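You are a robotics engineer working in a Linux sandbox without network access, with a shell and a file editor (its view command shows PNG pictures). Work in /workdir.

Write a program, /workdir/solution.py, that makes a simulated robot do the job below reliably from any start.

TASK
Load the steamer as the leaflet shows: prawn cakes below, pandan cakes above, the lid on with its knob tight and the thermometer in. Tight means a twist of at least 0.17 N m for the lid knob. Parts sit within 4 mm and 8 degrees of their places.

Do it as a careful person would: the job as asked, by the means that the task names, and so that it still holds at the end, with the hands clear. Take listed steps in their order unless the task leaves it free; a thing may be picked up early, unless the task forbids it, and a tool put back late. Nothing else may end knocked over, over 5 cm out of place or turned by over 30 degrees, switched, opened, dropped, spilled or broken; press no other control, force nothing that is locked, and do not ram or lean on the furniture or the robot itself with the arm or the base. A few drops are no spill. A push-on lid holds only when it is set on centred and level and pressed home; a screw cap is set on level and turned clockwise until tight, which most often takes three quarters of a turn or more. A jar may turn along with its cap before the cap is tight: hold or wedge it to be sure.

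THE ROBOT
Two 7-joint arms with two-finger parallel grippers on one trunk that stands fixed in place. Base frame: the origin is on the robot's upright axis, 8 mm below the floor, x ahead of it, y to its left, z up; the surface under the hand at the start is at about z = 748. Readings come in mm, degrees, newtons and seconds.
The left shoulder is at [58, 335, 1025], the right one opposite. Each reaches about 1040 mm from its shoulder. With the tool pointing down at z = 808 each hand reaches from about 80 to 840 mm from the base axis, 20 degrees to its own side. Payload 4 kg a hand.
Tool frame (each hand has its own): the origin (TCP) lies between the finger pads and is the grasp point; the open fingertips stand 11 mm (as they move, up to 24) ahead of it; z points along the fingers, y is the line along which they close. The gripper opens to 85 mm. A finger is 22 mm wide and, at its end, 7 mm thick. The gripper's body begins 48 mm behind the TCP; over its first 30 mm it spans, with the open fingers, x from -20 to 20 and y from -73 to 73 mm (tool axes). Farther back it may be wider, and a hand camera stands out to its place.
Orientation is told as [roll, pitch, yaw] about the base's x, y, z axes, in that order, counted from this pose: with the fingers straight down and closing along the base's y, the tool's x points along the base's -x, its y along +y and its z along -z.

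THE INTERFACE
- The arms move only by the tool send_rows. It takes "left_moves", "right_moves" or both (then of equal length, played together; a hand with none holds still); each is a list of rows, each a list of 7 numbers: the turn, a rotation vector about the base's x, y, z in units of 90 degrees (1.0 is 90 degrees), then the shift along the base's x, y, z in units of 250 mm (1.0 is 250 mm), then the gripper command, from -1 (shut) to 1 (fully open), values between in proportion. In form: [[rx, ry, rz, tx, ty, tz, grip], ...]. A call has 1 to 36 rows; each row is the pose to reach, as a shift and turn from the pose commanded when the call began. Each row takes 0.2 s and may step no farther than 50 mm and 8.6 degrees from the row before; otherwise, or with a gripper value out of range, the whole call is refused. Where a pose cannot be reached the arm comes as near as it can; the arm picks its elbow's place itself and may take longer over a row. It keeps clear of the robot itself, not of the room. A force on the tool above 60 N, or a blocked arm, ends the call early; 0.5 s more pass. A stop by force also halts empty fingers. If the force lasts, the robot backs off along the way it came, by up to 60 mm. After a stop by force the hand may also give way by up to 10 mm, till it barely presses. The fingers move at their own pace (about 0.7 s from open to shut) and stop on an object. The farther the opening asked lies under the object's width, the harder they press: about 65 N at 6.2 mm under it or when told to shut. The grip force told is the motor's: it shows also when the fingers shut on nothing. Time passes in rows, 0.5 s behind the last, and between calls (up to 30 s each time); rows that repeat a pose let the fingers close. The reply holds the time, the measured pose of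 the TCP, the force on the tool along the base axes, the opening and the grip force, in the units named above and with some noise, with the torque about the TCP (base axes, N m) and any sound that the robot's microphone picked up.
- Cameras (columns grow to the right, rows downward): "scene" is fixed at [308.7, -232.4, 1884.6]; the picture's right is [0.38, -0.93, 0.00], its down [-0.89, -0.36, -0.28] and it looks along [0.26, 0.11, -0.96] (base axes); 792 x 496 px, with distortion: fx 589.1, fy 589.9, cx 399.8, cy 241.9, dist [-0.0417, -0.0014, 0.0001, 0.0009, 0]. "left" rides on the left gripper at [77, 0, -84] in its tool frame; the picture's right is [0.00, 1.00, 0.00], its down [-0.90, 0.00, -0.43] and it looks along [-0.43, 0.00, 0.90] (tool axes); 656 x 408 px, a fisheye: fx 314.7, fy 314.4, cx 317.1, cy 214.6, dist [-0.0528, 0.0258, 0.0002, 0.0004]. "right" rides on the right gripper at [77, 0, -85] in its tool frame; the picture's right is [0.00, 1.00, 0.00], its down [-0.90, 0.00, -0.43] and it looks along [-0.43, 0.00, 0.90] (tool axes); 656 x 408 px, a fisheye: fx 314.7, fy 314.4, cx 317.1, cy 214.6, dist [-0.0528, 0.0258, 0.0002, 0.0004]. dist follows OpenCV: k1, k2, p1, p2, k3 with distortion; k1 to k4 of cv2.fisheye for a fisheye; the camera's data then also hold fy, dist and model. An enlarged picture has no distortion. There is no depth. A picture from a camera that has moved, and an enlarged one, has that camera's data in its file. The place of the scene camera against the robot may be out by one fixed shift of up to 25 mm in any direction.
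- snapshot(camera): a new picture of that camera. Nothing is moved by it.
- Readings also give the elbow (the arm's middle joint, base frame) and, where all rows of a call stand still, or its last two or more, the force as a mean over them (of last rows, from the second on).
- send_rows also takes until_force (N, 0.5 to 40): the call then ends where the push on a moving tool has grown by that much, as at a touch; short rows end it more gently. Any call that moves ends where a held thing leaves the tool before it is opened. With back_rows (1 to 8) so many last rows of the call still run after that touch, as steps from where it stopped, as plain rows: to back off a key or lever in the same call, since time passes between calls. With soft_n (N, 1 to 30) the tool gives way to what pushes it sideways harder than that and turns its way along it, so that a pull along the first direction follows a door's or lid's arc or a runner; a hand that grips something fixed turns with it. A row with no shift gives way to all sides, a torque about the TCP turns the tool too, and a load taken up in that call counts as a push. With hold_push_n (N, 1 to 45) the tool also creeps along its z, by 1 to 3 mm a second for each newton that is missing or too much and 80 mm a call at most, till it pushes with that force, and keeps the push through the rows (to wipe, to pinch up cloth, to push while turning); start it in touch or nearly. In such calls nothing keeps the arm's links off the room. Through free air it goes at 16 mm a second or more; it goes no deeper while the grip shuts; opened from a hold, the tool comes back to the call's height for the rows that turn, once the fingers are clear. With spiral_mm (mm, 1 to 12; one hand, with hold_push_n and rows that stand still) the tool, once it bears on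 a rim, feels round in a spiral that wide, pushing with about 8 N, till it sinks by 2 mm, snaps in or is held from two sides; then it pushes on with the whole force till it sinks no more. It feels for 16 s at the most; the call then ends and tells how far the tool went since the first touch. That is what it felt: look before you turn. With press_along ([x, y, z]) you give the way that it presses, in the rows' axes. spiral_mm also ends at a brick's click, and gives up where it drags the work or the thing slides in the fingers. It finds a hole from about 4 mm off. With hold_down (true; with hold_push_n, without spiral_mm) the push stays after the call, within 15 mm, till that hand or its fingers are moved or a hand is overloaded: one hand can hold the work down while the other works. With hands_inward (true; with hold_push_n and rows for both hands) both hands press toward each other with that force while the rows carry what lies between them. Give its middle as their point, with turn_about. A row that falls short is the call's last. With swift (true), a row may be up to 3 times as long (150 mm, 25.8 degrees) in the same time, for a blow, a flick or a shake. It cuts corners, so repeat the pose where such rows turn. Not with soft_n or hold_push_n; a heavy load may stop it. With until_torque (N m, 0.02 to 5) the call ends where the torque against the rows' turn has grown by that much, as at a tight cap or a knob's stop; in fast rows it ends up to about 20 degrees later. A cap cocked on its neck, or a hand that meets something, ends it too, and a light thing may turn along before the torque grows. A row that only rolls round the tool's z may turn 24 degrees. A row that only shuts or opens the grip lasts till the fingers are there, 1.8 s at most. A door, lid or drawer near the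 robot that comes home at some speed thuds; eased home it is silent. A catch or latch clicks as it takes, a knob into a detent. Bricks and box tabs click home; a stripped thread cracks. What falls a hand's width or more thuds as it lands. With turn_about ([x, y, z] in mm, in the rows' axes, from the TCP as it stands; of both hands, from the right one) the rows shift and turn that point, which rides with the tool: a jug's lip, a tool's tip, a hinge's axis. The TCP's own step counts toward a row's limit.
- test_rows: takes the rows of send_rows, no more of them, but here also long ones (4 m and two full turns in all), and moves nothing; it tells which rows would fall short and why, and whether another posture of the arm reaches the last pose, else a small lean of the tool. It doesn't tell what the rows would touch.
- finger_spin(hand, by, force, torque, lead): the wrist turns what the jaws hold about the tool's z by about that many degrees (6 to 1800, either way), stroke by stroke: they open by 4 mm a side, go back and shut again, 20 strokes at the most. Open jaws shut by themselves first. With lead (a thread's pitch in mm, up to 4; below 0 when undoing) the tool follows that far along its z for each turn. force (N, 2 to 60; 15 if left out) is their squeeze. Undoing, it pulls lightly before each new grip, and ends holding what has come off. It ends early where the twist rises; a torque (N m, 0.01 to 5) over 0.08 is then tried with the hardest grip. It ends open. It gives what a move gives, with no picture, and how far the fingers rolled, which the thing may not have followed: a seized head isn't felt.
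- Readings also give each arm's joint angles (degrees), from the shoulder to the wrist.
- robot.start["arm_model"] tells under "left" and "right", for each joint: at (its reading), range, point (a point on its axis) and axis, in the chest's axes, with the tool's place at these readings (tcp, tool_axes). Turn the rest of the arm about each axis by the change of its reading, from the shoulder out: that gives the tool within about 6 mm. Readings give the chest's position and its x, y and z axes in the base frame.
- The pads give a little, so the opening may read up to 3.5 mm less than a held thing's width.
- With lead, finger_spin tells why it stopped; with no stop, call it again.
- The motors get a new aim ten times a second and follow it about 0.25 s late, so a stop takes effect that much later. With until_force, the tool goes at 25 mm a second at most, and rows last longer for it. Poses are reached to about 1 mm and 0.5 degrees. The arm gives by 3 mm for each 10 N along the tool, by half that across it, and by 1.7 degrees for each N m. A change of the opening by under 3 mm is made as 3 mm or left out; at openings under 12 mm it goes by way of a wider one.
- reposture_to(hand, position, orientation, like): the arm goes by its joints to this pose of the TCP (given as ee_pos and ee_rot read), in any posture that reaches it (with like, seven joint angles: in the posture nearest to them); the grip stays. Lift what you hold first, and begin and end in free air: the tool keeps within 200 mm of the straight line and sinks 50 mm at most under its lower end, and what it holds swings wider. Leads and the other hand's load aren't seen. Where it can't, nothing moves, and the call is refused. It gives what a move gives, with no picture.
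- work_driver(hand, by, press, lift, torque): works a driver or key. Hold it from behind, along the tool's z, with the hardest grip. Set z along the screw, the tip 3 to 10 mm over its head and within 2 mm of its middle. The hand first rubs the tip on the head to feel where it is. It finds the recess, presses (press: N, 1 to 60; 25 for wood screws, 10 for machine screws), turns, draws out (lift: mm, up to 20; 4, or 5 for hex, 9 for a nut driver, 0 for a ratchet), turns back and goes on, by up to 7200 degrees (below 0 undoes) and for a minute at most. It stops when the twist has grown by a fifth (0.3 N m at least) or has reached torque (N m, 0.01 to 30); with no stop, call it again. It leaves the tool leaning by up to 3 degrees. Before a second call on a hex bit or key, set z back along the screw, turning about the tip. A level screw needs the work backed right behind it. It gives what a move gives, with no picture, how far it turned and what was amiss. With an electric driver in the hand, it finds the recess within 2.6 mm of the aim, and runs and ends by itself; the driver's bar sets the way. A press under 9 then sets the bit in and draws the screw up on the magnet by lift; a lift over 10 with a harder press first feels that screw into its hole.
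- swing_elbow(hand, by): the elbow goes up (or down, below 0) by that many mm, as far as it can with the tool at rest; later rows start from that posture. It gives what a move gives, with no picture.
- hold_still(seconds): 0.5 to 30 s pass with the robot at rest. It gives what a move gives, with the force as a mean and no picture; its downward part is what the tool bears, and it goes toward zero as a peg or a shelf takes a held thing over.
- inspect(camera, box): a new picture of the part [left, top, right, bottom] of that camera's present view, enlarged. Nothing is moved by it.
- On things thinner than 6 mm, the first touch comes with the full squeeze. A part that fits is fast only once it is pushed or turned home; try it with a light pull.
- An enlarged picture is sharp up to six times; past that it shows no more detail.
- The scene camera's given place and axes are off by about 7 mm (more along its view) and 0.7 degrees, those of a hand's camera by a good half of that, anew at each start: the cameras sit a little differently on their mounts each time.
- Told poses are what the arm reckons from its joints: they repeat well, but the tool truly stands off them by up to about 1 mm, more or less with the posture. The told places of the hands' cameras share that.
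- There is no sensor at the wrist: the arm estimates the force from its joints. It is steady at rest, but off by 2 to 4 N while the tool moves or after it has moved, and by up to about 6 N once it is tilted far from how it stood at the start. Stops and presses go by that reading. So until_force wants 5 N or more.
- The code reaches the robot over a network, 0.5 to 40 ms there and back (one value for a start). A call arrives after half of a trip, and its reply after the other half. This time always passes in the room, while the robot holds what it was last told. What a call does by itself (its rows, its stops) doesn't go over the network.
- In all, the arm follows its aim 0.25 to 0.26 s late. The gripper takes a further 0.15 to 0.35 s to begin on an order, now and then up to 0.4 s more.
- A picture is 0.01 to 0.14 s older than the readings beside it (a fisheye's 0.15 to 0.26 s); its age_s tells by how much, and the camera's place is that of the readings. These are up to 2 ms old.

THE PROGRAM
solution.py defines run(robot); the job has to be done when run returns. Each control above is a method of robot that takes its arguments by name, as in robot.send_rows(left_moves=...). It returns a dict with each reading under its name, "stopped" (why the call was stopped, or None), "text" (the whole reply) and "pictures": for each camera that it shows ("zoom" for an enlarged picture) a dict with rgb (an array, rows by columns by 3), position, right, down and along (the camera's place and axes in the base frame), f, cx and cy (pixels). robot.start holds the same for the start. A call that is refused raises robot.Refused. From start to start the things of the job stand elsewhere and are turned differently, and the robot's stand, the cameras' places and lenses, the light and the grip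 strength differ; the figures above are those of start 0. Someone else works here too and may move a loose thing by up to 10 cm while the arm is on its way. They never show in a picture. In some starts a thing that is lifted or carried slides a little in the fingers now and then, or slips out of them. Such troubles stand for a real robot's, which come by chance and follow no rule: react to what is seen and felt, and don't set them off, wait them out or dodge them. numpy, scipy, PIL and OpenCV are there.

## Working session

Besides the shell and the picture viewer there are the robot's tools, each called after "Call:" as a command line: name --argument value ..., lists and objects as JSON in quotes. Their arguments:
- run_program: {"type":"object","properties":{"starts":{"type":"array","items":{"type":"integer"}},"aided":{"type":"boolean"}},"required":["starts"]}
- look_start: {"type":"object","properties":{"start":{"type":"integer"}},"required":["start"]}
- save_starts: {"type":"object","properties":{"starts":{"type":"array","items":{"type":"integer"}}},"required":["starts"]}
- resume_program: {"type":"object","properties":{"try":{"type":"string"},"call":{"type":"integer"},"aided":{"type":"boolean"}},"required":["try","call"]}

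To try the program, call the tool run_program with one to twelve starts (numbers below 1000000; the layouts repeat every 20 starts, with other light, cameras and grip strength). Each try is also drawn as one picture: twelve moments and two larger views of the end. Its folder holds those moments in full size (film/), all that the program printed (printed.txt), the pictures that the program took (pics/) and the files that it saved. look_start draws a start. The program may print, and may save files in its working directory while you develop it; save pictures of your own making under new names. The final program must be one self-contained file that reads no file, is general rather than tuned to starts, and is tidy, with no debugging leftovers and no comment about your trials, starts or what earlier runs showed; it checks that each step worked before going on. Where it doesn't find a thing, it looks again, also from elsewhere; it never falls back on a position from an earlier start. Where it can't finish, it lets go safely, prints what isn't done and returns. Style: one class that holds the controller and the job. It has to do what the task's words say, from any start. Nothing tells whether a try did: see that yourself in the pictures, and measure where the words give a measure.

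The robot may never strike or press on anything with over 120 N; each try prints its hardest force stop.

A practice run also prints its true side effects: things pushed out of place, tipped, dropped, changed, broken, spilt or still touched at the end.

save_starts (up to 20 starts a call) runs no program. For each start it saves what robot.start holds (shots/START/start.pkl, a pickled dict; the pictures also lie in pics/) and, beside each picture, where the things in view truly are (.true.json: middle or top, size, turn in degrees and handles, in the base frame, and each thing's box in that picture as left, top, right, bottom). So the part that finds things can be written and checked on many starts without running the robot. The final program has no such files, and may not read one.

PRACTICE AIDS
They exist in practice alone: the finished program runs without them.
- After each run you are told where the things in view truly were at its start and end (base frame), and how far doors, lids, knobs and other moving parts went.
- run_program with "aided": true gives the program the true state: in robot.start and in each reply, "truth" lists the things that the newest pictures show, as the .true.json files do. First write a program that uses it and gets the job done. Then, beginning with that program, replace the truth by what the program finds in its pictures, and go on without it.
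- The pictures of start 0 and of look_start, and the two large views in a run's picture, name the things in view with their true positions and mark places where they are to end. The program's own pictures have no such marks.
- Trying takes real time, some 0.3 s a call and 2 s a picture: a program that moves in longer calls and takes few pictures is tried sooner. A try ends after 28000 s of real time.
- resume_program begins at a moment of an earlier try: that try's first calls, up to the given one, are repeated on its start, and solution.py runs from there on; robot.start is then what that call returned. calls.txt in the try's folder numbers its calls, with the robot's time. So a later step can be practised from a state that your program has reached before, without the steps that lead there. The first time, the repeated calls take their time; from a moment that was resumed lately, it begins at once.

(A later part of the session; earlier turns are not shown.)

```bash
cd /workdir && cat dev/p1.py
```

```text
"""Loads the rice cake steamer: two tiers of cakes, the lid, its knob and the thermometer.

Lengths are in mm, angles in degrees, forces in N. A pose is a pair (position, axes).
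Parts are found by fitting their outlines to the edges in the hand cameras' pictures.
"""
from collections import namedtuple
from contextlib import suppress
from functools import partial
from itertools import count, product, takewhile

import cv2
import numpy as np
from scipy.ndimage import maximum_filter1d, uniform_filter1d
from scipy.optimize import least_squares, linear_sum_assignment
from scipy.spatial.distance import cdist
from scipy.spatial.transform import Rotation

X, Y, Z = UPRIGHT = np.eye(3)


# ---------------------------------------------------------------- geometry

def norm(v):
    return np.linalg.norm(v, axis=-1)


def unit(v):
    return v / (norm(v)[..., None] + 1e-12)


def flat(v):
    return v * np.array([1.0, 1.0, 0.0])


def turn(vector):
    return Rotation.from_rotvec(np.array(vector, float), degrees=True).as_matrix()


def turn_of(axes):
    return Rotation.from_matrix(axes).as_rotvec(degrees=True)


def angle(a, b):
    return np.degrees(np.arccos(np.clip(unit(a) @ unit(b), -1, 1)))


def swing(a, b):
    """The rotation vector that takes direction a to direction b."""
    return unit(np.cross(a, b)) * angle(a, b)


def toward(degrees):
    a = np.radians(degrees)
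    return np.stack([np.cos(a), np.sin(a), 0 * a], -1)


def bearing(v):
    return np.degrees(np.arctan2(v[1], v[0]))


def wrap(degrees, period=360):
    return (degrees + period / 2) % period - period / 2


# ---------------------------------------------------------------- the parts

# A part's frame stands at the middle of its foot; the thermometer's is in its dial, with z along the stem.
# period: the turn after which it looks the same. edges: rows of a point and its tangent.
# grain: the pixel size at which to search for them. contour: gives the edges that depend on the eye's place.
# bulk: cylinders (x, y, top, radius) for the hands to keep clear of.
Shape = namedtuple("Shape", "radius height period edges grain bulk grip contour", defaults=[None, None])
# Where the fingertips take a part (height, distance from its axis), and the openings to come, hold and let go with.
Grip = namedtuple("Grip", "height out wide firm loose")
Found = namedtuple("Found", "shape at axes score")


def ring(radius, z, points, middle=0 * Z):
    a = np.arange(points) * 360 / points
    return np.hstack([middle + radius * toward(a) + Z * z, toward(a + 90)])


def line(a, b, points):
    return np.hstack([np.linspace(a, b, points), np.tile(unit(np.subtract(b, a)), (points, 1))])


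def belly(eye, radius, z, bend, points):
    """The outline of a rounded underside: a tube of radius bend that runs round a ring."""
    rows = ring(radius, z, points)
    out, away = unit(flat(rows[:, :3])), eye - rows[:, :3]
    sight = (away * out).sum(1) + 1j * away[:, 2]
    slope = np.angle(sight) - np.arccos(np.minimum(bend / abs(sight), 1))
    rows[:, :3] += bend * (out * np.cos(slope)[:, None] + Z * np.sin(slope)[:, None])
    return rows[slope < -0.1]


def cup_contour(eye):
    cake = ring(21.1, 20, 24)
    at_rim = cake[:, :3] + (eye - cake[:, :3]) * 6 / (eye[2] - 20)
    return np.vstack([belly(eye, 12.4, 14.2, 11.1, 60), cake[norm(flat(at_rim)) < 20.5]])


def gauge_contour(eye):
    dial, stem, side = (17, -5, 6), (2, 6, 33), unit(np.cross(Z, eye))
    face = [ring(1.3, -7, 12), ring(14.75, -6, 48), ring(16, -6, 36)] if angle(eye, -Z) < 70 else []
    flanks = [line(s * r * side + Z * low, s * r * side + Z * high, (high - low) // 2)
              for r, low, high in (dial, stem) for s in (1, -1)]
    rows = np.vstack([ring(17, -5, 36), ring(17, 6, 36), *face, *flanks])
    way = rows[:, None, :3] + unit(eye - rows[:, None, :3]) * np.geomspace(1, 50, 16)[:, None]
    inside = [(norm(way[..., :2]) < r - 0.1) & (way[..., 2] > low) & (way[..., 2] < high) for r, low, high in (dial, stem)]
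    return rows[~np.any(inside, axis=(0, 2)) & (abs(rows[:, 3:] @ unit(eye)) < 0.96)]


HOLES = 53 * toward(54 + 72 * np.arange(5))
VENTS = [r * toward(a + 72 * k) for k in range(5)
         for r, a in ((20, 0), (20, 36), (40, 18), (52, 18), (64, 18), (76, 13.42), (76, 22.58))]
HANDLE = np.vstack([line([-14, y, 53], [14, y, 53], 8) for y in (116.3, 125.3)]
                   + [line([s * x, 103, 53], [s * (x - 1.1), 113, 53], 8) for x in (20.7, 29.7) for s in (1, -1)])
BOARD = np.array([[0, 210, 0], [0, -210, 0], [134, -210, 265], [134, 210, 265]], float)
GROMMET = np.array([56.0, 0, 35])
LEVELS = np.array([0, 68, 106, 144])
NESTING, CUP_SEAT, KNOB_SEAT = 8, 7.5, 44.5
THREAD_TURNS, THREAD_PITCH = 4, 1.0

POT = Shape(97, 76, 180, np.vstack([ring(92.9, 76, 50), ring(95.1, 76, 50), HANDLE, HANDLE * [1, -1, 1, 1, -1, 1]]), 0.8,
            [(0, 0, 76, 97), (0, 100, 58, 30), (0, -100, 58, 30)])
TIER = Shape(97, 46, 72, np.vstack([ring(92.9, 46, 50), ring(95.1, 46, 50)] + [ring(17, 12.5, 24, hole) for hole in HOLES]
                                   + [ring(1.8, 12.5, 4, vent) for vent in VENTS]), 0.8,
             [(0, 0, 46, 97)] + [(*point, 1) for point in ring(94, 46, 60)[:, :3]], Grip(24, 94, 25, 0, 20))
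CUP = Shape(24, 26, 12, np.vstack([ring(23.35, 26, 60), ring(21.75, 26, 48)]), 0.3,
            [(0, 0, 26, 24)], Grip(14.5, 0, 62, 45, 54), cup_contour)
LID = Shape(96, 52, 360, np.vstack([ring(95.6, 9, 50), ring(89.4, 9, 50), ring(9.9, 40, 24), ring(7.9, 0, 24, GROMMET)]), 0.8,
            [(0, 0, 10, 96), (0, 0, 22, 80), (0, 0, 52, 10), (*GROMMET, 8)], Grip(25.5, 0, 45, 0, 40))
KNOBBED_LID = LID._replace(edges=np.vstack([LID.edges[LID.edges[:, 2] < 40], ring(15.9, 66, 36)]), bulk=LID.bulk + [(0, 0, 69, 18)])
KNOB = Shape(18, 24, 12, ring(15.9, 24, 60), 0.3, [(0, 0, 24, 18)], Grip(9, 0, 50, 30, 48),
             partial(belly, radius=16.8, z=12.2, bend=0, points=28))
GAUGE = Shape(17, 36, 12, np.zeros((0, 6)), 0.7, [(0, 0, 0, 17)], Grip(0, 0, 46, 28, 42), gauge_contour)
LEAFLET = Shape(210, 265, 360, np.vstack([line(BOARD[k - 1], BOARD[k], 30) for k in range(4)]), 3,
                [(x, y, min(2 * x, 265), 14) for x in range(10, 200, 20) for y in range(-200, 201, 20)])

SLIDE, SLIDE_TURN, SHIFT, SHIFT_TILT, FREE = [0, 1], [0, 1, 5], [0, 1, 2], [0, 1, 2, 3, 4], [0, 1, 2, 3, 4, 5]


# ---------------------------------------------------------------- pictures

def fisheye_stretch(pic, off_axis):
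    return 1 + sum(k * off_axis ** (2 * i + 2) for i, k in enumerate(pic["dist"]))


def project(pic, points):
    """Pixels of points, as complex numbers: column + i row."""
    d = points - pic["position"]
    side, depth = d @ pic["right"] + 1j * (d @ pic["down"]), d @ pic["along"]
    if pic.get("model") == "fisheye":
        off_axis = np.arctan2(abs(side), depth)
        side = side / (abs(side) + 1e-9) * off_axis * fisheye_stretch(pic, off_axis)
    else:
        side = side / np.maximum(depth, 1)
    return pic["cx"] + pic["f"] * side.real + 1j * (pic["cy"] + pic.get("fy", pic["f"]) * side.imag)


def ray(pic, pixel):
    side = (pixel.real - pic["cx"]) / pic["f"] + 1j * (pixel.imag - pic["cy"]) / pic.get("fy", pic["f"])
    if pic.get("model") == "fisheye":
        off_axis = abs(side)
        for _ in range(6):
            off_axis = abs(side) / fisheye_stretch(pic, off_axis)
        side *= np.tan(off_axis) / (abs(side) + 1e-9)
    return unit(pic["along"] + side.real * pic["right"] + side.imag * pic["down"])


def sample(image, pixels):
    pixels = np.atleast_2d(pixels)
    return cv2.remap(image, np.float32(pixels.real), np.float32(pixels.imag), cv2.INTER_LINEAR)


def in_sight(pic, points):
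    """Whether points lie in the picture and are not behind the fingers of the hand that took it."""
    pixels = project(pic, points)
    rows, columns = pic["rgb"].shape[:2]
    seen = (abs(pixels.real - columns / 2) < columns / 2 - 4) & (abs(pixels.imag - rows / 2) < rows / 2 - 4)
    seen &= unit(points - pic["position"]) @ pic["along"] > 0.53
    tcp, axes, opening = pic["hand"]
    eye, local = (pic["position"] - tcp) @ axes, (points - tcp) @ axes
    for x in (11, 0, -11):
        share = (eye[0] - x) / np.maximum(eye[0] - local[..., 0], 1)
        y, z = (eye[k] + share * (local[..., k] - eye[k]) for k in (1, 2))
        finger = (abs(abs(y) - opening / 2 - 7) < 8.5) & (z < fingertip(opening) + 2)
        seen &= (share > 1) | ~(finger | (z < -8) & (abs(y) > opening / 2 + z + 8))
    return seen


def fingertip(opening):
    return np.interp(opening, [0, 34, 48, 70, 85], [24, 22.5, 20.5, 16, 11])


def edge_field(rgb):
    """Squared step in log brightness at each pixel, with twice the direction across the edge as its phase."""
    light = cv2.GaussianBlur(np.log(np.float32(rgb) + 12), (0, 0), 0.9)
    slope = cv2.Sobel(light, -1, 1, 0) + 1j * cv2.Sobel(light, -1, 0, 1)
    return (slope * slope).mean(2) / 6


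def edges_at(pic, shrink):
    if shrink not in pic:
        pic[shrink] = edge_field(cv2.resize(pic["rgb"], None, fx=1 / shrink, fy=1 / shrink, interpolation=cv2.INTER_AREA))
    return pic[shrink]


def shrink_for(pic, at, grain):
    """By how much to shrink the picture for pixels of about that many mm."""
    return max(1, round(grain * pic["f"] / norm(at - pic["position"])))


def outline(pic, shape, at, axes):
    """The visible edge points of a part, their pixels, and the directions across the edges."""
    rows = np.vstack([shape.edges, shape.contour((pic["position"] - at) @ axes)]) if shape.contour else shape.edges
    points, tangents = at + rows[:, :3] @ axes.T, rows[:, 3:] @ axes.T
    seen = in_sight(pic, points)
    pixels = project(pic, points[seen])
    along = project(pic, points[seen] + 0.1 * tangents[seen]) - pixels
    return points[seen], pixels, 1j * along / (abs(along) + 1e-12), len(points)


def shares(across, total):
    """How much each visible outline point counts: all directions alike, so that wood grain matches nothing."""
    weights = 1.01 - (across ** 2 * np.conj(across ** 2).mean()).real
    return weights / weights.sum() * min(1, 2 * len(across) / total)


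def search(pic, shape, poses, span, plane=Z):
    """For each pose, the place within span of it, in the given plane, where the outline matches best."""
    shrink = shrink_for(pic, poses[0][0], shape.grain)
    reach = int(span * pic["f"] / norm(poses[0][0] - pic["position"]) / shrink) + 1
    field = edges_at(pic, shrink)
    field = np.pad(field / (abs(field) + 0.015), reach + 1)
    windows = np.lib.stride_tricks.sliding_window_view(field, (2 * reach + 1,) * 2)
    results = []
    for at, axes in poses:
        points, pixels, across, total = outline(pic, shape, at, axes)
        if len(points) > 8:
            small = (pixels + 0.5 + 0.5j) / shrink
            patches = windows[small.imag.astype(int) + 1, small.real.astype(int) + 1]
            votes = np.tensordot(np.conj(across) ** 2 * shares(across, total), patches, 1).real
            row, column = np.unravel_index(votes.argmax(), votes.shape)
            middle = points.mean(0)
            sight = ray(pic, project(pic, middle) + shrink * (column - reach + 1j * (row - reach)))
            moved = pic["position"] + sight * ((middle - pic["position"]) @ plane) / (sight @ plane)
            results.append(Found(shape, at + moved - middle, axes, votes.max()))
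    return sorted(results, key=lambda f: -f.score)


def edges_across(pic, pixels, across, shrink):
    """The edge field at these pixels, turned so that an edge of the expected direction is real and positive."""
    field, spots = edges_at(pic, shrink), (pixels + 0.5 + 0.5j) / shrink - 0.5 - 0.5j
    return (sample(field.real, spots) + 1j * sample(field.imag, spots)) * np.conj(across) ** 2


def nearest_edges(pic, pixels, across, shrink):
    """How far across each outline point the likeliest edge lies, in pixels, and how clear it is (0 to 1)."""
    steps = np.arange(-4, 4.1, 0.5)
    values = edges_across(pic, pixels[:, None] + across[:, None] * steps, across[:, None], shrink)
    strength = np.sqrt(np.maximum(2 * values.real - abs(values), 0))
    before, here, after = strength[:, :-4], strength[:, 2:-2], strength[:, 4:]
    peak = (here >= strength[:, 1:-3]) & (here >= strength[:, 3:-1])
    clear = peak * here / (here + 0.06)
    best = (clear * np.exp(-steps[2:-2] ** 2 / 12)).argmax(1)
    before, here, after, clear = (v[np.arange(len(best)), best] for v in (before, here, after, clear))
    between = np.clip((after - before) / (4 * here - 2 * before - 2 * after + 1e-6), -0.5, 0.5)
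    return shrink * (steps[2:-2][best] + between), clear


def agreement(pic, shape, at, axes):
    """How well a part's outline agrees with the picture's edges: near 1 when it is there, near 0 when not."""
    _, pixels, across, total = outline(pic, shape, at, axes)
    if len(pixels) < 8:
        return 0
    values = edges_across(pic, pixels, across, shrink_for(pic, at, shape.grain / 2))[0]
    return (values.real / (abs(values) + 0.005)) @ shares(across, total)


def refine(pics, shape, at, axes, free, frame=UPRIGHT):
    """Moves a part's outline onto the edges; free lists which of the frame's three shifts and three turns may change."""
    for grain in shape.grain / np.repeat([1, 2, 4], 4):
        matrix, pull = 0.02 * np.eye(len(free)), np.zeros(len(free))
        for pic in pics:
            points, pixels, across, _ = outline(pic, shape, at, axes)
            if len(points) < 8:
                continue
            shrink, size = shrink_for(pic, at, grain), norm(at - pic["position"]) / pic["f"]
            gap, clear = nearest_edges(pic, pixels, across, shrink)
            nudges = [frame[:, k] if k < 3 else np.radians(np.cross(frame[:, k - 3], points - at)) for k in free]
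            slopes = size * np.array([((project(pic, points + n) - pixels) / across).real for n in nudges])
            weighted = slopes * clear / (1 + (gap / shrink / 1.5) ** 4)
            matrix, pull = matrix + weighted @ slopes.T, pull + weighted @ gap * size
        step = np.zeros(6)
        step[free] = np.linalg.solve(matrix, pull)
        at, axes = at + frame @ step[:3], turn(frame @ step[3:]) @ axes
    return Found(shape, at, axes, np.mean([agreement(pic, shape, at, axes) for pic in pics]))


def fit(pic, shape, poses, span, free, frame=UPRIGHT, tries=1):
    """The best fit of a part near any of these poses."""
    fits = [refine([pic], shape, f.at, f.axes, free, frame) for f in search(pic, shape, poses, span, frame[:, 2])[:tries]]
    return max(fits, key=lambda f: f.score, default=Found(shape, *poses[0], 0))


def plan_view(pic, z, grain):
    """The picture laid onto the level z, the point under each of its pixels, and which of them are seen."""
    steps = np.arange(-1.3, 1.3, grain / (pic["position"][2] - z)) * (pic["position"][2] - z)
    points = flat(pic["position"]) + Z * z + X * steps[None, :, None] + Y * steps[:, None, None]
    return sample(pic["rgb"], project(pic, points)), points, in_sight(pic, points)


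def peaks(votes, points, apart, least):
    top = (votes == cv2.dilate(votes, np.ones((int(apart),) * 2))) & (votes > least)
    return points[top][np.argsort(-votes[top])]


def circles(pic, radius, z, least):
    """Middles of level circles of that radius at that height, the clearest first."""
    grain = 1.2 if radius < 50 else 2.5
    view, points, seen = plan_view(pic, z, grain)
    field = edge_field(view) * seen
    field /= abs(field) + 0.03
    steps = np.arange(-int(radius / grain) - 3, int(radius / grain) + 4)
    spokes = steps[None, :] + 1j * steps[:, None]
    mask = np.exp(-(abs(spokes) - radius / grain) ** 2 + 2j * np.angle(spokes))
    mask /= abs(mask).sum()
    votes = cv2.filter2D(field.real, -1, mask.real) + cv2.filter2D(field.imag, -1, mask.imag)
    return peaks(votes, points, radius / grain, least)
```

```bash
cd /workdir && cat dev/p2.py
```

```text
# ---------------------------------------------------------------- finding the parts

def colour(pic, points):
    return np.log(sample(pic["rgb"], project(pic, points))[0] + 8.0)


def ring_colours(pic, part, *rings):
    return colour(pic, part.at + np.vstack([ring(r, z, 24) for r, z in rings])[:, :3] @ part.axes.T)


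def flavour_of(pic, cup):
    """Both kinds have a topping that is redder than the cake; a pandan cake is green."""
    cake = ring_colours(pic, cup, (15, 20.5), (18, 22))
    topping = ring_colours(pic, cup, (4, 23), (7, 23), (8.5, 23)).mean(0) - np.median(cake, 0)
    if topping @ [1, -1, 0] > 0.08:
        return "pandan" if np.percentile(cake @ [-1, 2, -1], 80) - topping @ [0, 1, -1] > 0.27 else "prawn"


def locate(pic, shape, at, span, free):
    """A part that rests near this place, however it is turned."""
    if shape is GAUGE:
        lying = [(at + Z * z, turn(Z * a) @ turn(Y * tilt)) for z, tilt in ((16.2, 90), (17.3, 118)) for a in range(0, 360, 8)]
        return fit(pic, shape, [(at + Z * 6, UPRIGHT), (at + Z * 40, turn(Y * 180))] + lying, span, SLIDE_TURN, tries=6)
    if shape is KNOB:
        knob = fit(pic, shape, [(at, UPRIGHT)], span, SLIDE)
        top, around = (ring_colours(pic, knob, rim)[:, 0] for rim in ((12, 24), (35, 0)))
        return knob._replace(score=knob.score * (np.percentile(top, 25) < np.median(around)))
    heights = range(-24, 25, 3) if free is FREE else [0]
    if shape is LID or shape is KNOBBED_LID:
        lid = fit(pic, shape, [(at + Z * z, UPRIGHT) for z in heights], span, free[:-1], tries=3)
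        red = uniform_filter1d(colour(pic, lid.at + ring(56, 34, 360)[:, :3]) @ [1, -1, 0], 15, mode="wrap")
        lid = refine([pic], shape, lid.at, turn(Z * red.argmax()), free)
        return lid._replace(score=lid.score * (red.max() - np.median(red) > 0.3))
    return fit(pic, shape, [(at + Z * z, turn(Z * a)) for z in heights for a in range(0, shape.period, 3)], span, free, tries=3)


def in_fingers(pic, part):
    """A held part as the picture shows it. It counts as slid only where that fits clearly better."""
    tcp, axes, _ = pic["hand"]
    pads, fits = tcp + 14 * axes[:, 2], []
    twists, free = (range(-4, 5, 2), FREE) if part.shape is TIER else ([0], SHIFT_TILT if part.shape is LID else SHIFT + [4])
    for tilts, slides, span in (([0], (0, -1.5, 1.5), 2.5), (range(-15, 16, 3), range(-6, 10, 3), 8)):
        pivots = turn([tilt * axes[:, 1] + twist * axes[:, 2] for tilt, twist in product(tilts, twists)])
        poses = [(pads + pivot @ (part.at - pads) + slide * axes[:, 2], pivot @ part.axes) for pivot, slide in product(pivots, slides)]
        fits.append(fit(pic, part.shape, poses, span, free, axes, tries=6))
    return max(fits, key=lambda f: f.score - 0.008 * (angle(f.axes[:, 2], part.axes[:, 2]) + norm(f.at - part.at)))


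def cup_near(pic, at, span):
    """A cup that lies near this place, however it is tilted."""
    tilts = [UPRIGHT] + [turn(tilt * toward(a)) for tilt in range(5, 41, 5) for a in np.arange(0, 360, 300 / tilt)]
    poses = [(at + Z * (17 + z) - 17 * axes[:, 2], axes) for axes in tilts for z in (0, 3)]
    fits = [fit(pic, CUP, some, span, SHIFT_TILT, tries=8) for some in (poses[:1], poses)]
    return max(fits, key=lambda f: f.score - 0.004 * angle(f.axes[:, 2], Z))


def clutter_in(pic, z):
    """Points at which the picture shows something on the table, and the middles of small things."""
    view, points, seen = plan_view(pic, z + 15, 1.5)
    field = edge_field(view) * cv2.erode(np.uint8(seen), np.ones((7, 7)))
    strong = cv2.blur(np.float32(abs(field) > 0.06), (4, 4))[::4, ::4] > 0.2
    field /= abs(field) + 0.06
    total, real, imaginary = (cv2.GaussianBlur(v, (0, 0), 9) for v in (abs(field), field.real, field.imag))
    return points[::4, ::4][strong], peaks(total - np.hypot(real, imaginary), points, 35, 0.07)


def candidates(pic, shape, z):
    """Places on the table at which the picture may show this part."""
    if shape is GAUGE:
        return clutter_in(pic, z)[1] - Z * 15
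    radius, _, rim = shape.edges[0, :3]
    return circles(pic, radius + 0.7, z + rim, 0.3)[:4 if radius > 50 else 40] - Z * rim


def leaflets_in(pics, pot):
    """The leaflets that stand at the back of the table."""
    fits = []
    for pic in pics:
        poses = [(np.array([pot[0] + x, pic["position"][1] + y, pot[2]]), turn(Z * a))
                 for x, y, a in product((180, 270), range(-420, 421, 70), range(-8, 9, 2))]
        fits += [refine(pics, LEAFLET, f.at, f.axes, SLIDE_TURN) for f in search(pic, LEAFLET, poses, 70)[:6]]
    kept = []
    for found in sorted(fits, key=lambda f: -f.score):
        if found.score * len(pics) > 0.8 and all(norm(found.at - other.at) > 600 for other in kept):
            kept.append(found)
    return kept


def camera_at(pic, at, axes):
    return {**pic, "position": at, "right": axes[:, 0], "down": axes[:, 1], "along": axes[:, 2]}


def remounted(pic, error):
    """The picture with its camera shifted and turned in its own axes."""
    axes = np.column_stack([pic["right"], pic["down"], pic["along"]])
    return camera_at(pic, pic["position"] + axes @ error[:3], axes @ turn(error[3:6]))


def mount_errors(series):
    """From each camera's views of a tier: how the cameras sit, the table's height, and the misfit that is left."""
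    def holes(at, axes):
        return at + (HOLES + Z * 12.5) @ axes.T

    def misfit(x):
        errors = []
        for views, own in zip(series, x[1:].reshape(-1, 9)):
            true = holes([own[6], own[7], x[0]], turn(Z * own[8]))
            errors.append(own[:6] * np.repeat([0.3 / 4, 0.3 / 0.4], 3))
            for pic, tier in views:
                gaps = project(remounted(pic, own), true) - project(pic, holes(tier.at, tier.axes))
                errors.append(np.r_[gaps.real, gaps.imag] * norm(tier.at - pic["position"]) / pic["f"])
        return np.concatenate(errors)

    tiers = [views[0][1] for views in series]
    guess = [[0] * 6 + [*tier.at[:2], bearing(tier.axes[:, 0])] for tier in tiers]
    best = least_squares(misfit, np.r_[tiers[0].at[2], np.ravel(guess)])
    return best.x[1:].reshape(-1, 9)[:, :6], best.x[0], best.fun.std()


# ---------------------------------------------------------------- the arms

SIDE = {"left": 1, "right": -1}
OTHER = {"left": "right", "right": "left"}
SHOULDER = {hand: np.array([58.0, 335 * side, 1025]) for hand, side in SIDE.items()}
EYE, EYE_AXES = np.array([77.0, 0, -84]), turn(Y * -25.5) @ turn(Z * 90)
HOME_JOINTS = [0, 20, 0, 85, 0, 75, 0]
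# Spots to look down on (x, and y from the pot toward the hand's side), with the camera's heading toward that side.
VANTAGES = {"left": [(650, 260, 0), (440, 290, 80), (400, 100, 0)],
            "right": [(660, 240, 0), (720, 480, 0), (440, 470, 80), (400, 220, 0)]}


def tool(heading, lean=0.0):
    """Tool axes with the camera on the heading's side and the wrist leaning away from that side."""
    return turn(Z * heading) @ turn(Y * -lean) @ np.diag([1.0, -1.0, -1.0])


def coordinates(at, axes, near):
    """A tool pose as position, swing from straight down, and the heading that is nearest to the given one."""
    lean = swing(-Z, axes[:, 2])
    return np.r_[at, lean, near + wrap(bearing(turn(-lean) @ axes[:, 0]) - near)]


def pose_at(stop):
    return stop[:3].copy(), turn(stop[3:6]) @ tool(stop[6])


def steps(a, b, shift, twist):
    change = b - a
    rows = max(norm(change[:3]) / shift, (norm(change[3:6]) + abs(change[6])) / twist, 1)
    return list(np.linspace(a, b, int(np.ceil(rows)) + 1)[1:])


def wrist_of(hand, at, axes):
    return at - 310 * axes[:, 2] - SHOULDER[hand]


def overreach(hand, at, axes):
    """The level shift by which a pose lies beyond the arm's reach."""
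    wrist = wrist_of(hand, at, axes)
    return unit(flat(wrist)) * max(0, norm(flat(wrist)) - np.sqrt(720 ** 2 - wrist[2] ** 2))


def excess(value, limit, scale):
    return (max(value - limit, 0) / scale) ** 2


def strain(hand, at, axes):
    """How awkward a pose is for the arm with its elbow up; about 100 at the end of its reach or of a joint."""
    wrist = wrist_of(hand, at, axes)
    reach = norm(wrist)
    fold = np.degrees(np.arccos(min(reach / 820, 1)))
    forearm = turn(unit(np.cross(Z, wrist)) * fold) @ unit(wrist)
    bend, roll = angle(forearm, axes[:, 2]), abs(bearing(forearm @ axes))
    twist = angle(np.cross(Z, wrist), np.cross(forearm, axes[:, 2]))
    return (excess(reach, 690, 3) + excess(300, reach, 5) + excess(fold + 8, angle(Z, wrist), 2.5)
            + excess(bend, 102, 1.5) + excess(25, bend, 2.5) + excess(twist, 80, 6)
            + excess(roll, 0, 60) + excess(roll, 125, 4))


def hand_points(opening):
    """Points on the hand in tool axes, each with the room that it needs; those on the fingers need none."""
    tip, half = fingertip(opening), opening / 2
    rows = [(x, half + y, tip - z, 0) for x in (-11, 0, 11) for y, z in ((0, 0), (7, 0), (14, 8))]
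    rows += [(x, y, z, 4) for x in (-16, 16) for y, z in ((half + 24, tip - 45), (66, -55), (66, -100))]
    rows += [(97, 15, -91, 6), (70, 15, -75, 6), (-55, 25, -90, 6), (85, 50, -145, 10), (105, 45, -200, 10)]
    rows += [(x, -y, z, room) for x, y, z, room in rows]
    line_of_sight = [(25, 0, -18, 1), (48, 0, -47, 1)]
    return np.array(rows + line_of_sight + [(0, 0, -150, 50), (0, 0, -230, 58), (0, 0, -310, 70)])


def gaps_to(points, cylinders):
    return np.maximum(cdist(points[:, :2], cylinders[:, :2]) - cylinders[:, 3], points[:, 2:3] - cylinders[:, 2])


def grip_pose(shape, at, heading, lean=0, side=1):
    """The tool pose that holds an upright part at this place."""
    axes = tool(heading, lean)
    pads = at + side * shape.grip.out * axes[:, 1] + Z * (shape.grip.height + 8 + 9 * abs(axes[2, 0]))
    return pads - (fingertip(shape.grip.loose - 10) - 8) * axes[:, 2], axes


def fork_pose(lid, yaw):
    """The tool pose that has the lid's grommet between the fingertips, with the hand leaning away from the knob."""
    axes = tool(yaw, -55)
    return lid + turn(Z * yaw) @ GROMMET - Z * 8 - axes @ [11, 0, fingertip(18)], axes
```

```bash
cd /workdir && sed -n 1,380p dev/p3.py
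```

```text
class SteamerLoader:
    """Controls the two arms and loads the steamer. A setback raises RuntimeError, and the step is tried again."""

    def __init__(self, robot):
        self.robot, self.readings = robot, robot.start
        self.aim = {hand: self.reckon(hand) for hand in SIDE}
        self.opening = {hand: 85 for hand in SIDE}
        self.mount = {hand: np.zeros(6) for hand in SIDE}
        self.tier_views = {}
        self.table = 740.0                        # rough until the cameras have measured it
        self.parts = {}                           # by name; a held part keeps the place it was taken from
        self.held = {}                            # by hand: the part's name, place and axes in the tool's frame
        self.numbers = count(1)
        self.clutter = np.zeros((0, 3))
        self.free_spots = [np.array([550.0, 350, 0])]  # no furniture stands to the right of these
        self.top = "pot"                          # the steamer's uppermost part
        self.yaw = -90.0                          # where the lid's grommet is to point
        self.screwed = 0                          # how far the knob has been turned
        self.attempt = 0                          # how often the present step has been tried before
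        self.vacated = []                         # where large parts have left room on the table

    # ------------------------------------------------------------ moving

    def read(self, hand, name):
        return np.array(self.readings[f"{hand}_{name}"], float)

    def pose(self, hand):
        axes = Rotation.from_euler("xyz", self.read(hand, "ee_rot"), degrees=True).as_matrix() @ tool(180)
        return self.read(hand, "ee_pos"), axes

    def reckon(self, hand):
        """The hand's coordinates, with the heading wound as far as its wrist is."""
        at, axes = self.pose(hand)
        return coordinates(at, axes, bearing(at - SHOULDER[hand]) - SIDE[hand] * self.read(hand, "joint angles")[6])

    def play(self, hand, stops, shift=45, twist=8.4, **limits):
        """Goes through the stops. Returns whether one of the limits ended the move early."""
        way = [row for a, b in zip([self.aim[hand], *stops], stops) for row in steps(a, b, shift, twist)]
        while way:
            start, start_axes = pose_at(self.aim[hand])
            rows = ([*turn_of(axes @ start_axes.T) / 90, *(at - start) / 250, self.opening[hand] / 42.5 - 1]
                    for at, axes in map(pose_at, way[:36]))
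            rows = np.array(list(takewhile(lambda row: norm(row[:3]) < 1.9, rows)))
            self.readings = self.robot.send_rows(**{f"{hand}_moves": rows.tolist()}, **limits)
            self.aim[hand], way = way[len(rows) - 1], way[len(rows):]
            stopped = self.readings["stopped"]
            if stopped or "out of reach" in self.readings["text"]:
                self.aim[hand] = coordinates(*self.pose(hand), self.aim[hand][6])
                way = way and steps(self.aim[hand], way[0], shift, twist) + way[1:]
            if hand in self.held and not self.grips(hand):
                raise RuntimeError(f"the {self.part_with(hand)} slipped out of the {hand} hand")
            if stopped and not limits:
                raise RuntimeError(stopped)
            if stopped:
                return True
        return False

    def move(self, hand, at=None, axes=None, by=0, pause=0, **options):
        """Moves straight to a pose or by a shift, and stays there for some rows."""
        now, now_axes = pose_at(self.aim[hand])
        goal = coordinates((now if at is None else at) + by, now_axes if axes is None else axes, self.aim[hand][6])
        return self.play(hand, [goal] * (1 + pause), **options)

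    def set_opening(self, hand, opening):
        self.opening[hand] = opening
        self.move(hand)

    def grips(self, hand):
        return self.read(hand, "opening") > self.opening[hand] + 0.8

    def route(self, hand, goal):
        """Stops on the way to the goal that rise no higher than it takes to clear what stands there."""
        way = np.array([self.aim[hand], *steps(self.aim[hand], goal, 30, 8)])
        body, cylinders = hand_points(self.opening[hand]), self.obstacles()
        if hand in self.held:
            name, offset, turned = self.held[hand]
            shape = self.parts[name].shape
            load = offset + np.vstack([ring(shape.radius, 0, 20)[:, :3], Z * shape.height]) @ turned.T
            body = np.vstack([body, np.pad(load, [(0, 0), (0, 1)])])
            if shape is not GAUGE:
                way[:, 3:6] = turn(np.outer(way[:, 6] - goal[6], Z)) @ goal[3:6]
        for stop in way:
            stop[:3] -= overreach(hand, *pose_at(stop))
            points = stop[:3] + body[:, :3] @ pose_at(stop)[1].T
            aside = Y * min(0, (self.room_on_left(points) - body[:, 3]).min())
            near = cdist((points + aside)[:, :2], cylinders[:, :2]) < cylinders[:, 3] + body[:, 3:] + 14
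            tops = np.where(near, cylinders[:, 2], 0).max(1, initial=self.table + 44)
            stop[:3] += aside + Z * max(0, (tops + body[:, 3] + 14 - points[:, 2]).max())
        heights = maximum_filter1d(way[:, 2], 3)
        way[:, 2] = np.minimum(np.maximum.accumulate(heights), np.maximum.accumulate(heights[::-1])[::-1])
        way[:, :3] -= [overreach(hand, *pose_at(stop)) for stop in way]
        return [*way, goal]

    def travel(self, hand, at, axes, opening=None):
        """Goes to a pose in free air."""
        self.opening[hand] = opening or self.opening[hand]
        goal = coordinates(at - overreach(hand, at, axes), axes, bearing(at - SHOULDER[hand]))
        self.play(hand, self.route(hand, goal) + [goal])
        reached = coordinates(*self.pose(hand), goal[6])
        if norm(reached - goal) > 1.6:
            self.aim[hand] = reached
            self.play(hand, [goal, goal])
        if norm(coordinates(*self.pose(hand), goal[6]) - goal) > 10:
            raise RuntimeError(f"the {hand} arm does not get to its pose")

    def middle(self):
        return self.parts["pot"].at[1] if "pot" in self.parts else 0

    def park(self, hand):
        """Takes the hand out of the other one's way."""
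        at = np.array([520, self.middle() + SIDE[hand] * 410, self.table + 240])
        at[1] += min(0, self.room_on_left(at[None])[0] - 95)
        if norm(self.aim[hand][:3] - at) > 30:
            self.unwind(hand)
            self.travel(hand, at, tool(0))

    def unwind(self, hand):
        """Brings a wound-up arm back to its usual posture. A wrist that has flipped over is straightened for that."""
        joints = self.read(hand, "joint angles")
        if joints[[1, 5]].min() < 0 or abs(joints[[2, 4]]).max() > 55:
            lean, at = 45 * (joints[5] < 0), self.aim[hand][:3]
            high = np.array([520 + 3 * lean, SIDE[hand] * np.clip(SIDE[hand] * at[1], 220, 300), 1110])
            with suppress(self.robot.Refused):
                self.play(hand, self.route(hand, coordinates(high, tool(0, lean), 0)))
                self.readings = self.robot.reposture_to(hand=hand, position=high.tolist(),
                                                        orientation=[0, int(lean), 180], like=HOME_JOINTS)
            self.aim[hand] = self.reckon(hand)

    def make_ready(self, hand):
        self.park(OTHER[hand])
        self.unwind(hand)

    # ------------------------------------------------------------ choosing poses

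    def obstacles(self, least=0):
        """Cylinders (x, y, top, radius) around the known parts of at least that radius."""
        rows = [(0, 0, 0, 0)]
        for name, part in self.parts.items():
            if part.shape.radius >= least and all(name != load[0] for load in self.held.values()):
                bulk = np.array(part.shape.bulk)
                rows.append(np.column_stack([part.at + bulk[:, :3] @ part.axes.T, bulk[:, 3]]))
        return np.vstack(rows)

    def room_on_left(self, points):
        """Furniture may stand right beside the table, so the hands go no farther left than the job's things."""
        spots = np.array(self.free_spots)
        return (spots[:, 1] - 0.15 * abs(points[:, :1] - spots[:, 0])).max(1) - points[:, 1]

    def easiest(self, hand, poses, opening=85, penalties=0):
        """The pose that suits the arm best and leaves the hand most room, and its cost."""
        body, cylinders, costs = hand_points(opening), self.obstacles(), []
        cylinders = cylinders[norm(cylinders[:, :2] - poses[0][0][:2]) < 400]
        clutter = self.clutter[norm(self.clutter - poses[0][0]) < 170]
        clutter = np.pad(flat(clutter) + Z * (self.table + 44), [(0, 0), (0, 1)])
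        finger = body[:, 3] == 0
        for at, axes in poses:
            points = at + body[:, :3] @ axes.T
            gaps = gaps_to(points, cylinders)
            gaps[np.ix_(finger, norm(cylinders[:, :2] - points[finger, :2].mean(0)) < cylinders[:, 3])] = 99
            gaps = np.minimum(gaps.min(1, initial=99), self.room_on_left(points))
            gaps = np.minimum(gaps, points[:, 2] - self.table + 99 * finger) - body[:, 3]
            unknown = gaps_to(points, clutter).min(1, initial=99) - body[:, 3]
            costs.append(strain(hand, at, axes) + sum(excess(10, gaps[group].min(), 1) + excess(10, unknown[group].min(), 1.4)
                                                      for group in (finger, ~finger)))
        costs = np.add(costs, penalties)
        return poses[costs.argmin()], costs.min()

    # ------------------------------------------------------------ looking

    def picture(self, hand, at=None, radius=0):
        """The hand camera's whole view, or the enlarged surroundings of a point."""
        tcp, axes = self.pose(hand)
        if at is None:
            pic = self.robot.snapshot(camera=hand)["pictures"][hand]
        else:
            view = remounted(camera_at(self.robot.start["pictures"][hand], tcp + axes @ EYE, axes @ EYE_AXES), self.mount[hand])
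            middle, half = project(view, at), view["f"] * radius / norm(at - view["position"])
            corners = np.clip(np.add([middle.real, middle.imag], [[-half], [half]]), 0, view["rgb"].shape[1::-1])
            pic = self.robot.inspect(camera=hand, box=corners.astype(int).ravel().tolist())["pictures"]["zoom"]
        opening = self.read(hand, "opening") + 5 * (hand in self.held)
        return remounted({**pic, "hand": (tcp, axes, opening)}, self.mount[hand])

    def look_down(self, hand, at, distance, headings=range(-90, 91, 30), leans=range(-5, 46, 10)):
        """Aims the camera at a point, from straight above if the arm can."""
        ahead, options = bearing(at - SHOULDER[hand]), list(product(headings, leans))
        poses = [(at - axes @ (EYE + distance * EYE_AXES[:, 2]), axes) for axes in (tool(ahead + a, b) for a, b in options)]
        self.make_ready(hand)
        pose, _ = self.easiest(hand, poses, penalties=[((lean - 25) / 6) ** 2 for _, lean in options])
        self.travel(hand, *pose, 85)

    def sweep(self, hand, rounds, first=()):
        """Pictures of the hand's side of the table; each round looks from other places."""
        changes = np.array([(0, 0, 0), (70, 50, -45), (-60, -40, 30)])[:rounds]
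        views = [(change + view) * [1, SIDE[hand], SIDE[hand]] + Y * self.middle() for change in changes for view in VANTAGES[hand]]
        for x, y, heading in [(*spot[:2], 0) for spot in first] + views:
            self.look_down(hand, np.array([x, y, self.table]), 390, [heading, heading - 45 * SIDE[hand]])
            yield self.picture(hand)

    def hidden(self, pic, points, margin, least):
        """Whether the lines of sight to these points pass near a known part of at least that radius."""
        cylinders, eye = self.obstacles(least), pic["position"]
        slopes = (points - eye) / (points[:, 2:] - eye[2])
        return np.any([gaps_to(eye + slopes * (self.table + z - eye[2]), cylinders).min(1) < margin
                       for z in (0, 20, 40, 70, 100, 140, 180, 220, 260) if self.table + z < eye[2]], axis=0)

    def remember(self, name, part):
        self.parts[name] = part
        self.free_spots.append(part.at + Y * (part.shape.radius + 36))
        return part

    def note_cakes(self, pic):
        middles = circles(pic, 23.3, self.table + 26, 0.5)
        for middle in middles[~self.hidden(pic, middles, 3, 50)][:20]:
            cup = fit(pic, CUP, [(middle - Z * 26, UPRIGHT)], 3, SLIDE)
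            plain = angle(Z, pic["position"] - middle) < 47 and in_sight(pic, middle + ring(20, 0, 12)[:, :3]).all()
            if plain and cup.score > 0.55 and flavour_of(pic, cup):
                known = [name for name, part in self.parts.items() if part.shape is CUP and norm(part.at - cup.at) < 40]
                self.remember(known[0] if known else f"{flavour_of(pic, cup)} cake {next(self.numbers)}", cup)

    def note_clutter(self, pic):
        def plain(points):
            return (unit(pic["position"] - points) @ Z > 0.84) & in_sight(pic, points)

        points = clutter_in(pic, self.table)[0]
        points = points[plain(points)]
        self.clutter = np.vstack([self.clutter[~plain(self.clutter)], points[~self.hidden(pic, points, 9, 0)]])

    def look_closely(self, hand, shape, at):
        """Measures a part from above, if it is there. One that rests flat gets the height of its level."""
        small, levels = shape.radius < 50, self.table + LEVELS
        level = levels[abs(levels - at[2]).argmin()] if self.on_steamer(at) else self.table
        at, middle = flat(at) + Z * level, flat(at) + Z * (level + shape.height / 2)
        self.look_down(hand, middle, 230 if small else 260)
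        part = locate(self.picture(hand, middle, 60 if small else 145), shape, at, 25, SLIDE_TURN if shape is POT else FREE)
        if part.score < 0.45:
            return None
        if small:
            self.look_down(hand, part.at, 230, leans=(-5, 50))     # a slanting view tells it from things of another height
            again = fit(self.picture(hand, part.at, 60), shape, [(part.at, part.axes)], 8, SLIDE_TURN)
            return part if again.score > 0.45 and norm(again.at - part.at) < 3 else None
        if abs(part.at[2] - level) < 4 and angle(part.axes[:, 2], Z) < 1.5:
            return part._replace(at=flat(part.at) + Z * level, axes=turn(Z * bearing(part.axes[:, 0])))
        return part if abs(part.at[2] - level) < 30 else None

    def likely_places(self, hand, pic, shape):
        """Where in the job's part of the table the hand's present view seems to show such a part, the likeliest first."""
        def best(guesses, least):
            return [flat(f.at) + Z * self.table for f in sorted(guesses, key=lambda f: -f.score)[:4] if f.score > least]

        places = candidates(pic, shape, self.table)
        mine = SIDE[hand] * places[:, 1] > -30 if shape is TIER else abs(places[:, 1] - self.middle()) < 720
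        places = places[mine & ~self.hidden(pic, places, 3, 0)][:12]
        places = best([locate(pic, shape, at, 22, SLIDE_TURN) for at in places], 0.3)
        if shape.radius > 50:
            return places
        return best([locate(self.picture(hand, at + Z * 15, 55), shape, at, 25, SLIDE_TURN) for at in places], 0.5)

    def examine(self, hand, name, shape):
        """Measures a part where it was last seen, or else searches the table for it."""
        last = self.parts.get(name)
        part = last and self.look_closely(hand, shape, last.at)
        if part:
            return self.remember(name, part)
        if name == self.top != "pot":
            raise RuntimeError(f"the {name} is not to be seen on the steamer")
        self.parts.pop(name, None)
        for pic in self.sweep(hand, 3, [last.at] if last else []):
            for at in self.likely_places(hand, pic, shape):
                if part := self.look_closely(hand, shape, at):
                    return self.remember(name, part)
        raise RuntimeError(f"the {name} is nowhere to be seen")

    def on_steamer(self, at):
        return "pot" in self.parts and norm(flat(at - self.parts["pot"].at)) < POT.radius

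    def to_centre(self, part, most):
        """The shift, of that length at most, that brings a part over the pot's middle."""
        shift = flat(self.parts["pot"].at - part.at)
        return unit(shift) * min(norm(shift), most)

    # ------------------------------------------------------------ handling

    def in_hand(self, hand):
        (at, axes), (name, offset, turned) = self.pose(hand), self.held[hand]
        return self.parts[name]._replace(at=at + axes @ offset, axes=axes @ turned)

    def hold(self, hand, name, part):
        at, axes = self.pose(hand)
        self.held[hand] = name, (part.at - at) @ axes, axes.T @ part.axes

    def part_with(self, hand):
        part, name = self.in_hand(hand), self.held.pop(hand)[0]
        self.parts[name] = part
        return name

    def holding(self, hand, at, axes):
        """The tool pose that brings the held part to this pose."""
        _, offset, turned = self.held[hand]
        return at - axes @ turned.T @ offset, axes @ turned.T

    def close_on(self, hand, name, part):
        self.parts[name] = part
        self.set_opening(hand, part.shape.grip.firm)
        if not self.grips(hand) or self.read(hand, "opening") > part.shape.grip.loose - 4:
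            self.set_opening(hand, part.shape.grip.wide)
            raise RuntimeError(f"the fingers did not close on the {name}")
        self.hold(hand, name, part)

    def grasp(self, hand, name, at, axes):
        """Takes a part with the tool at this pose, after a last look from just above it."""
        part = self.parts[name]
        self.make_ready(hand)
        self.travel(hand, at - 48 * axes[:, 2], axes, part.shape.grip.loose if self.on_steamer(part.at) else part.shape.grip.wide)
        pic = self.picture(hand, part.at, 50) if part.shape.radius < 20 else self.picture(hand)
        seen = fit(pic, part.shape, [(part.at, part.axes)], 8, SLIDE_TURN)
        if seen.score < 0.35:
            raise RuntimeError(f"the {name} is not where it was")
        if part.shape is GAUGE:
            seen = part
        at = at + seen.at - part.at
        if self.move(hand, at - 30 * axes[:, 2], until_force=8) or self.move(hand, at, until_force=8):
            self.move(hand, by=-30 * axes[:, 2])
            raise RuntimeError(f"the fingers met something at the {name}")
        self.close_on(hand, name, seen)
        self.move(hand, by=Z * 24, shift=8)

    def regard(self, hand):
        """Measures how the part sits in the fingers, in which it may have slid."""
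        part, (tcp, axes) = self.in_hand(hand), self.pose(hand)
        pic = self.picture(hand, tcp + 14 * axes[:, 2], 40) if part.shape.radius < 50 else self.picture(hand)
        seen = in_fingers(pic, part)
        if seen.score < 0.3:
            raise RuntimeError(f"the {self.held[hand][0]} does not sit in the fingers as it should")
        self.hold(hand, self.held[hand][0], seen)

    def seat(self, hand, at, axes, depth):
        """Lowers the held part by touch; where it does not sink into its place, tries again just beside."""
        tcp, turned = self.holding(hand, at, axes)
        for aside in [0 * Z, *1.5 * toward(np.arange(0, 360, 60))]:
            if self.move(hand, tcp + aside + Z * (depth + 4), turned, until_force=10):
                break
            self.move(hand, tcp + aside - Z * 2, shift=2.5, until_force=6)
            if self.pose(hand)[0][2] - tcp[2] < depth * 0.55:
                return
            self.move(hand, by=Z * 4)
        self.move(hand, by=Z * 20)
        raise RuntimeError(f"the {self.held[hand][0]} does not go into its place")

    def release(self, hand):
        self.set_opening(hand, self.parts[self.part_with(hand)].shape.grip.loose)
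        self.move(hand, by=Z * 36, shift=12, pause=1)

    def set_down(self, hand, at, axes):
        self.travel(hand, *self.holding(hand, at + Z * 30, axes))
        self.move(hand, by=Z * -22, until_force=8)
        self.move(hand, by=Z * -10, shift=2, until_force=5)
        self.release(hand)

    def put_back(self, hand):
        """Sets the held part down where it was taken from."""
        self.unwind(hand)
        part = self.parts[self.held[hand][0]]
        poses = [self.holding(hand, part.at, turn(Z * a) @ part.axes) for a in range(0, 360, 12)]
        self.set_down(hand, part.at, self.easiest(hand, poses, part.shape.grip.loose)[0][1] @ self.held[hand][2])

    def carry(self, hand, name, place, by):
        """Takes an upright part and seats it at the place, turned by that angle or one that comes to the same."""
        part, plans = self.parts[name], []
        shape = part.shape
        leans = (0, 12, -12) if shape.radius > 50 else (0, 12, 22, 32, -15)
        for lean, side, first in product(leans, (1, -1)[:1 + bool(shape.grip.out)], range(0, shape.period, 12)):
            headings = np.arange(first, 360, shape.period)
            (pick, cost), (put, more) = (self.easiest(hand, [grip_pose(shape, at, a, lean, side) for a in turns], shape.grip.wide)
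                                         for at, turns in ((part.at, headings), (place + Z * 24, headings + by)))
            plans.append((cost + more + (lean / 8) ** 2, pick, put))
        _, pick, put = min(plans, key=lambda plan: plan[0])
        axes = put[1] @ pick[1].T @ turn(Z * bearing(part.axes[:, 0]))
        self.grasp(hand, name, *pick)
```

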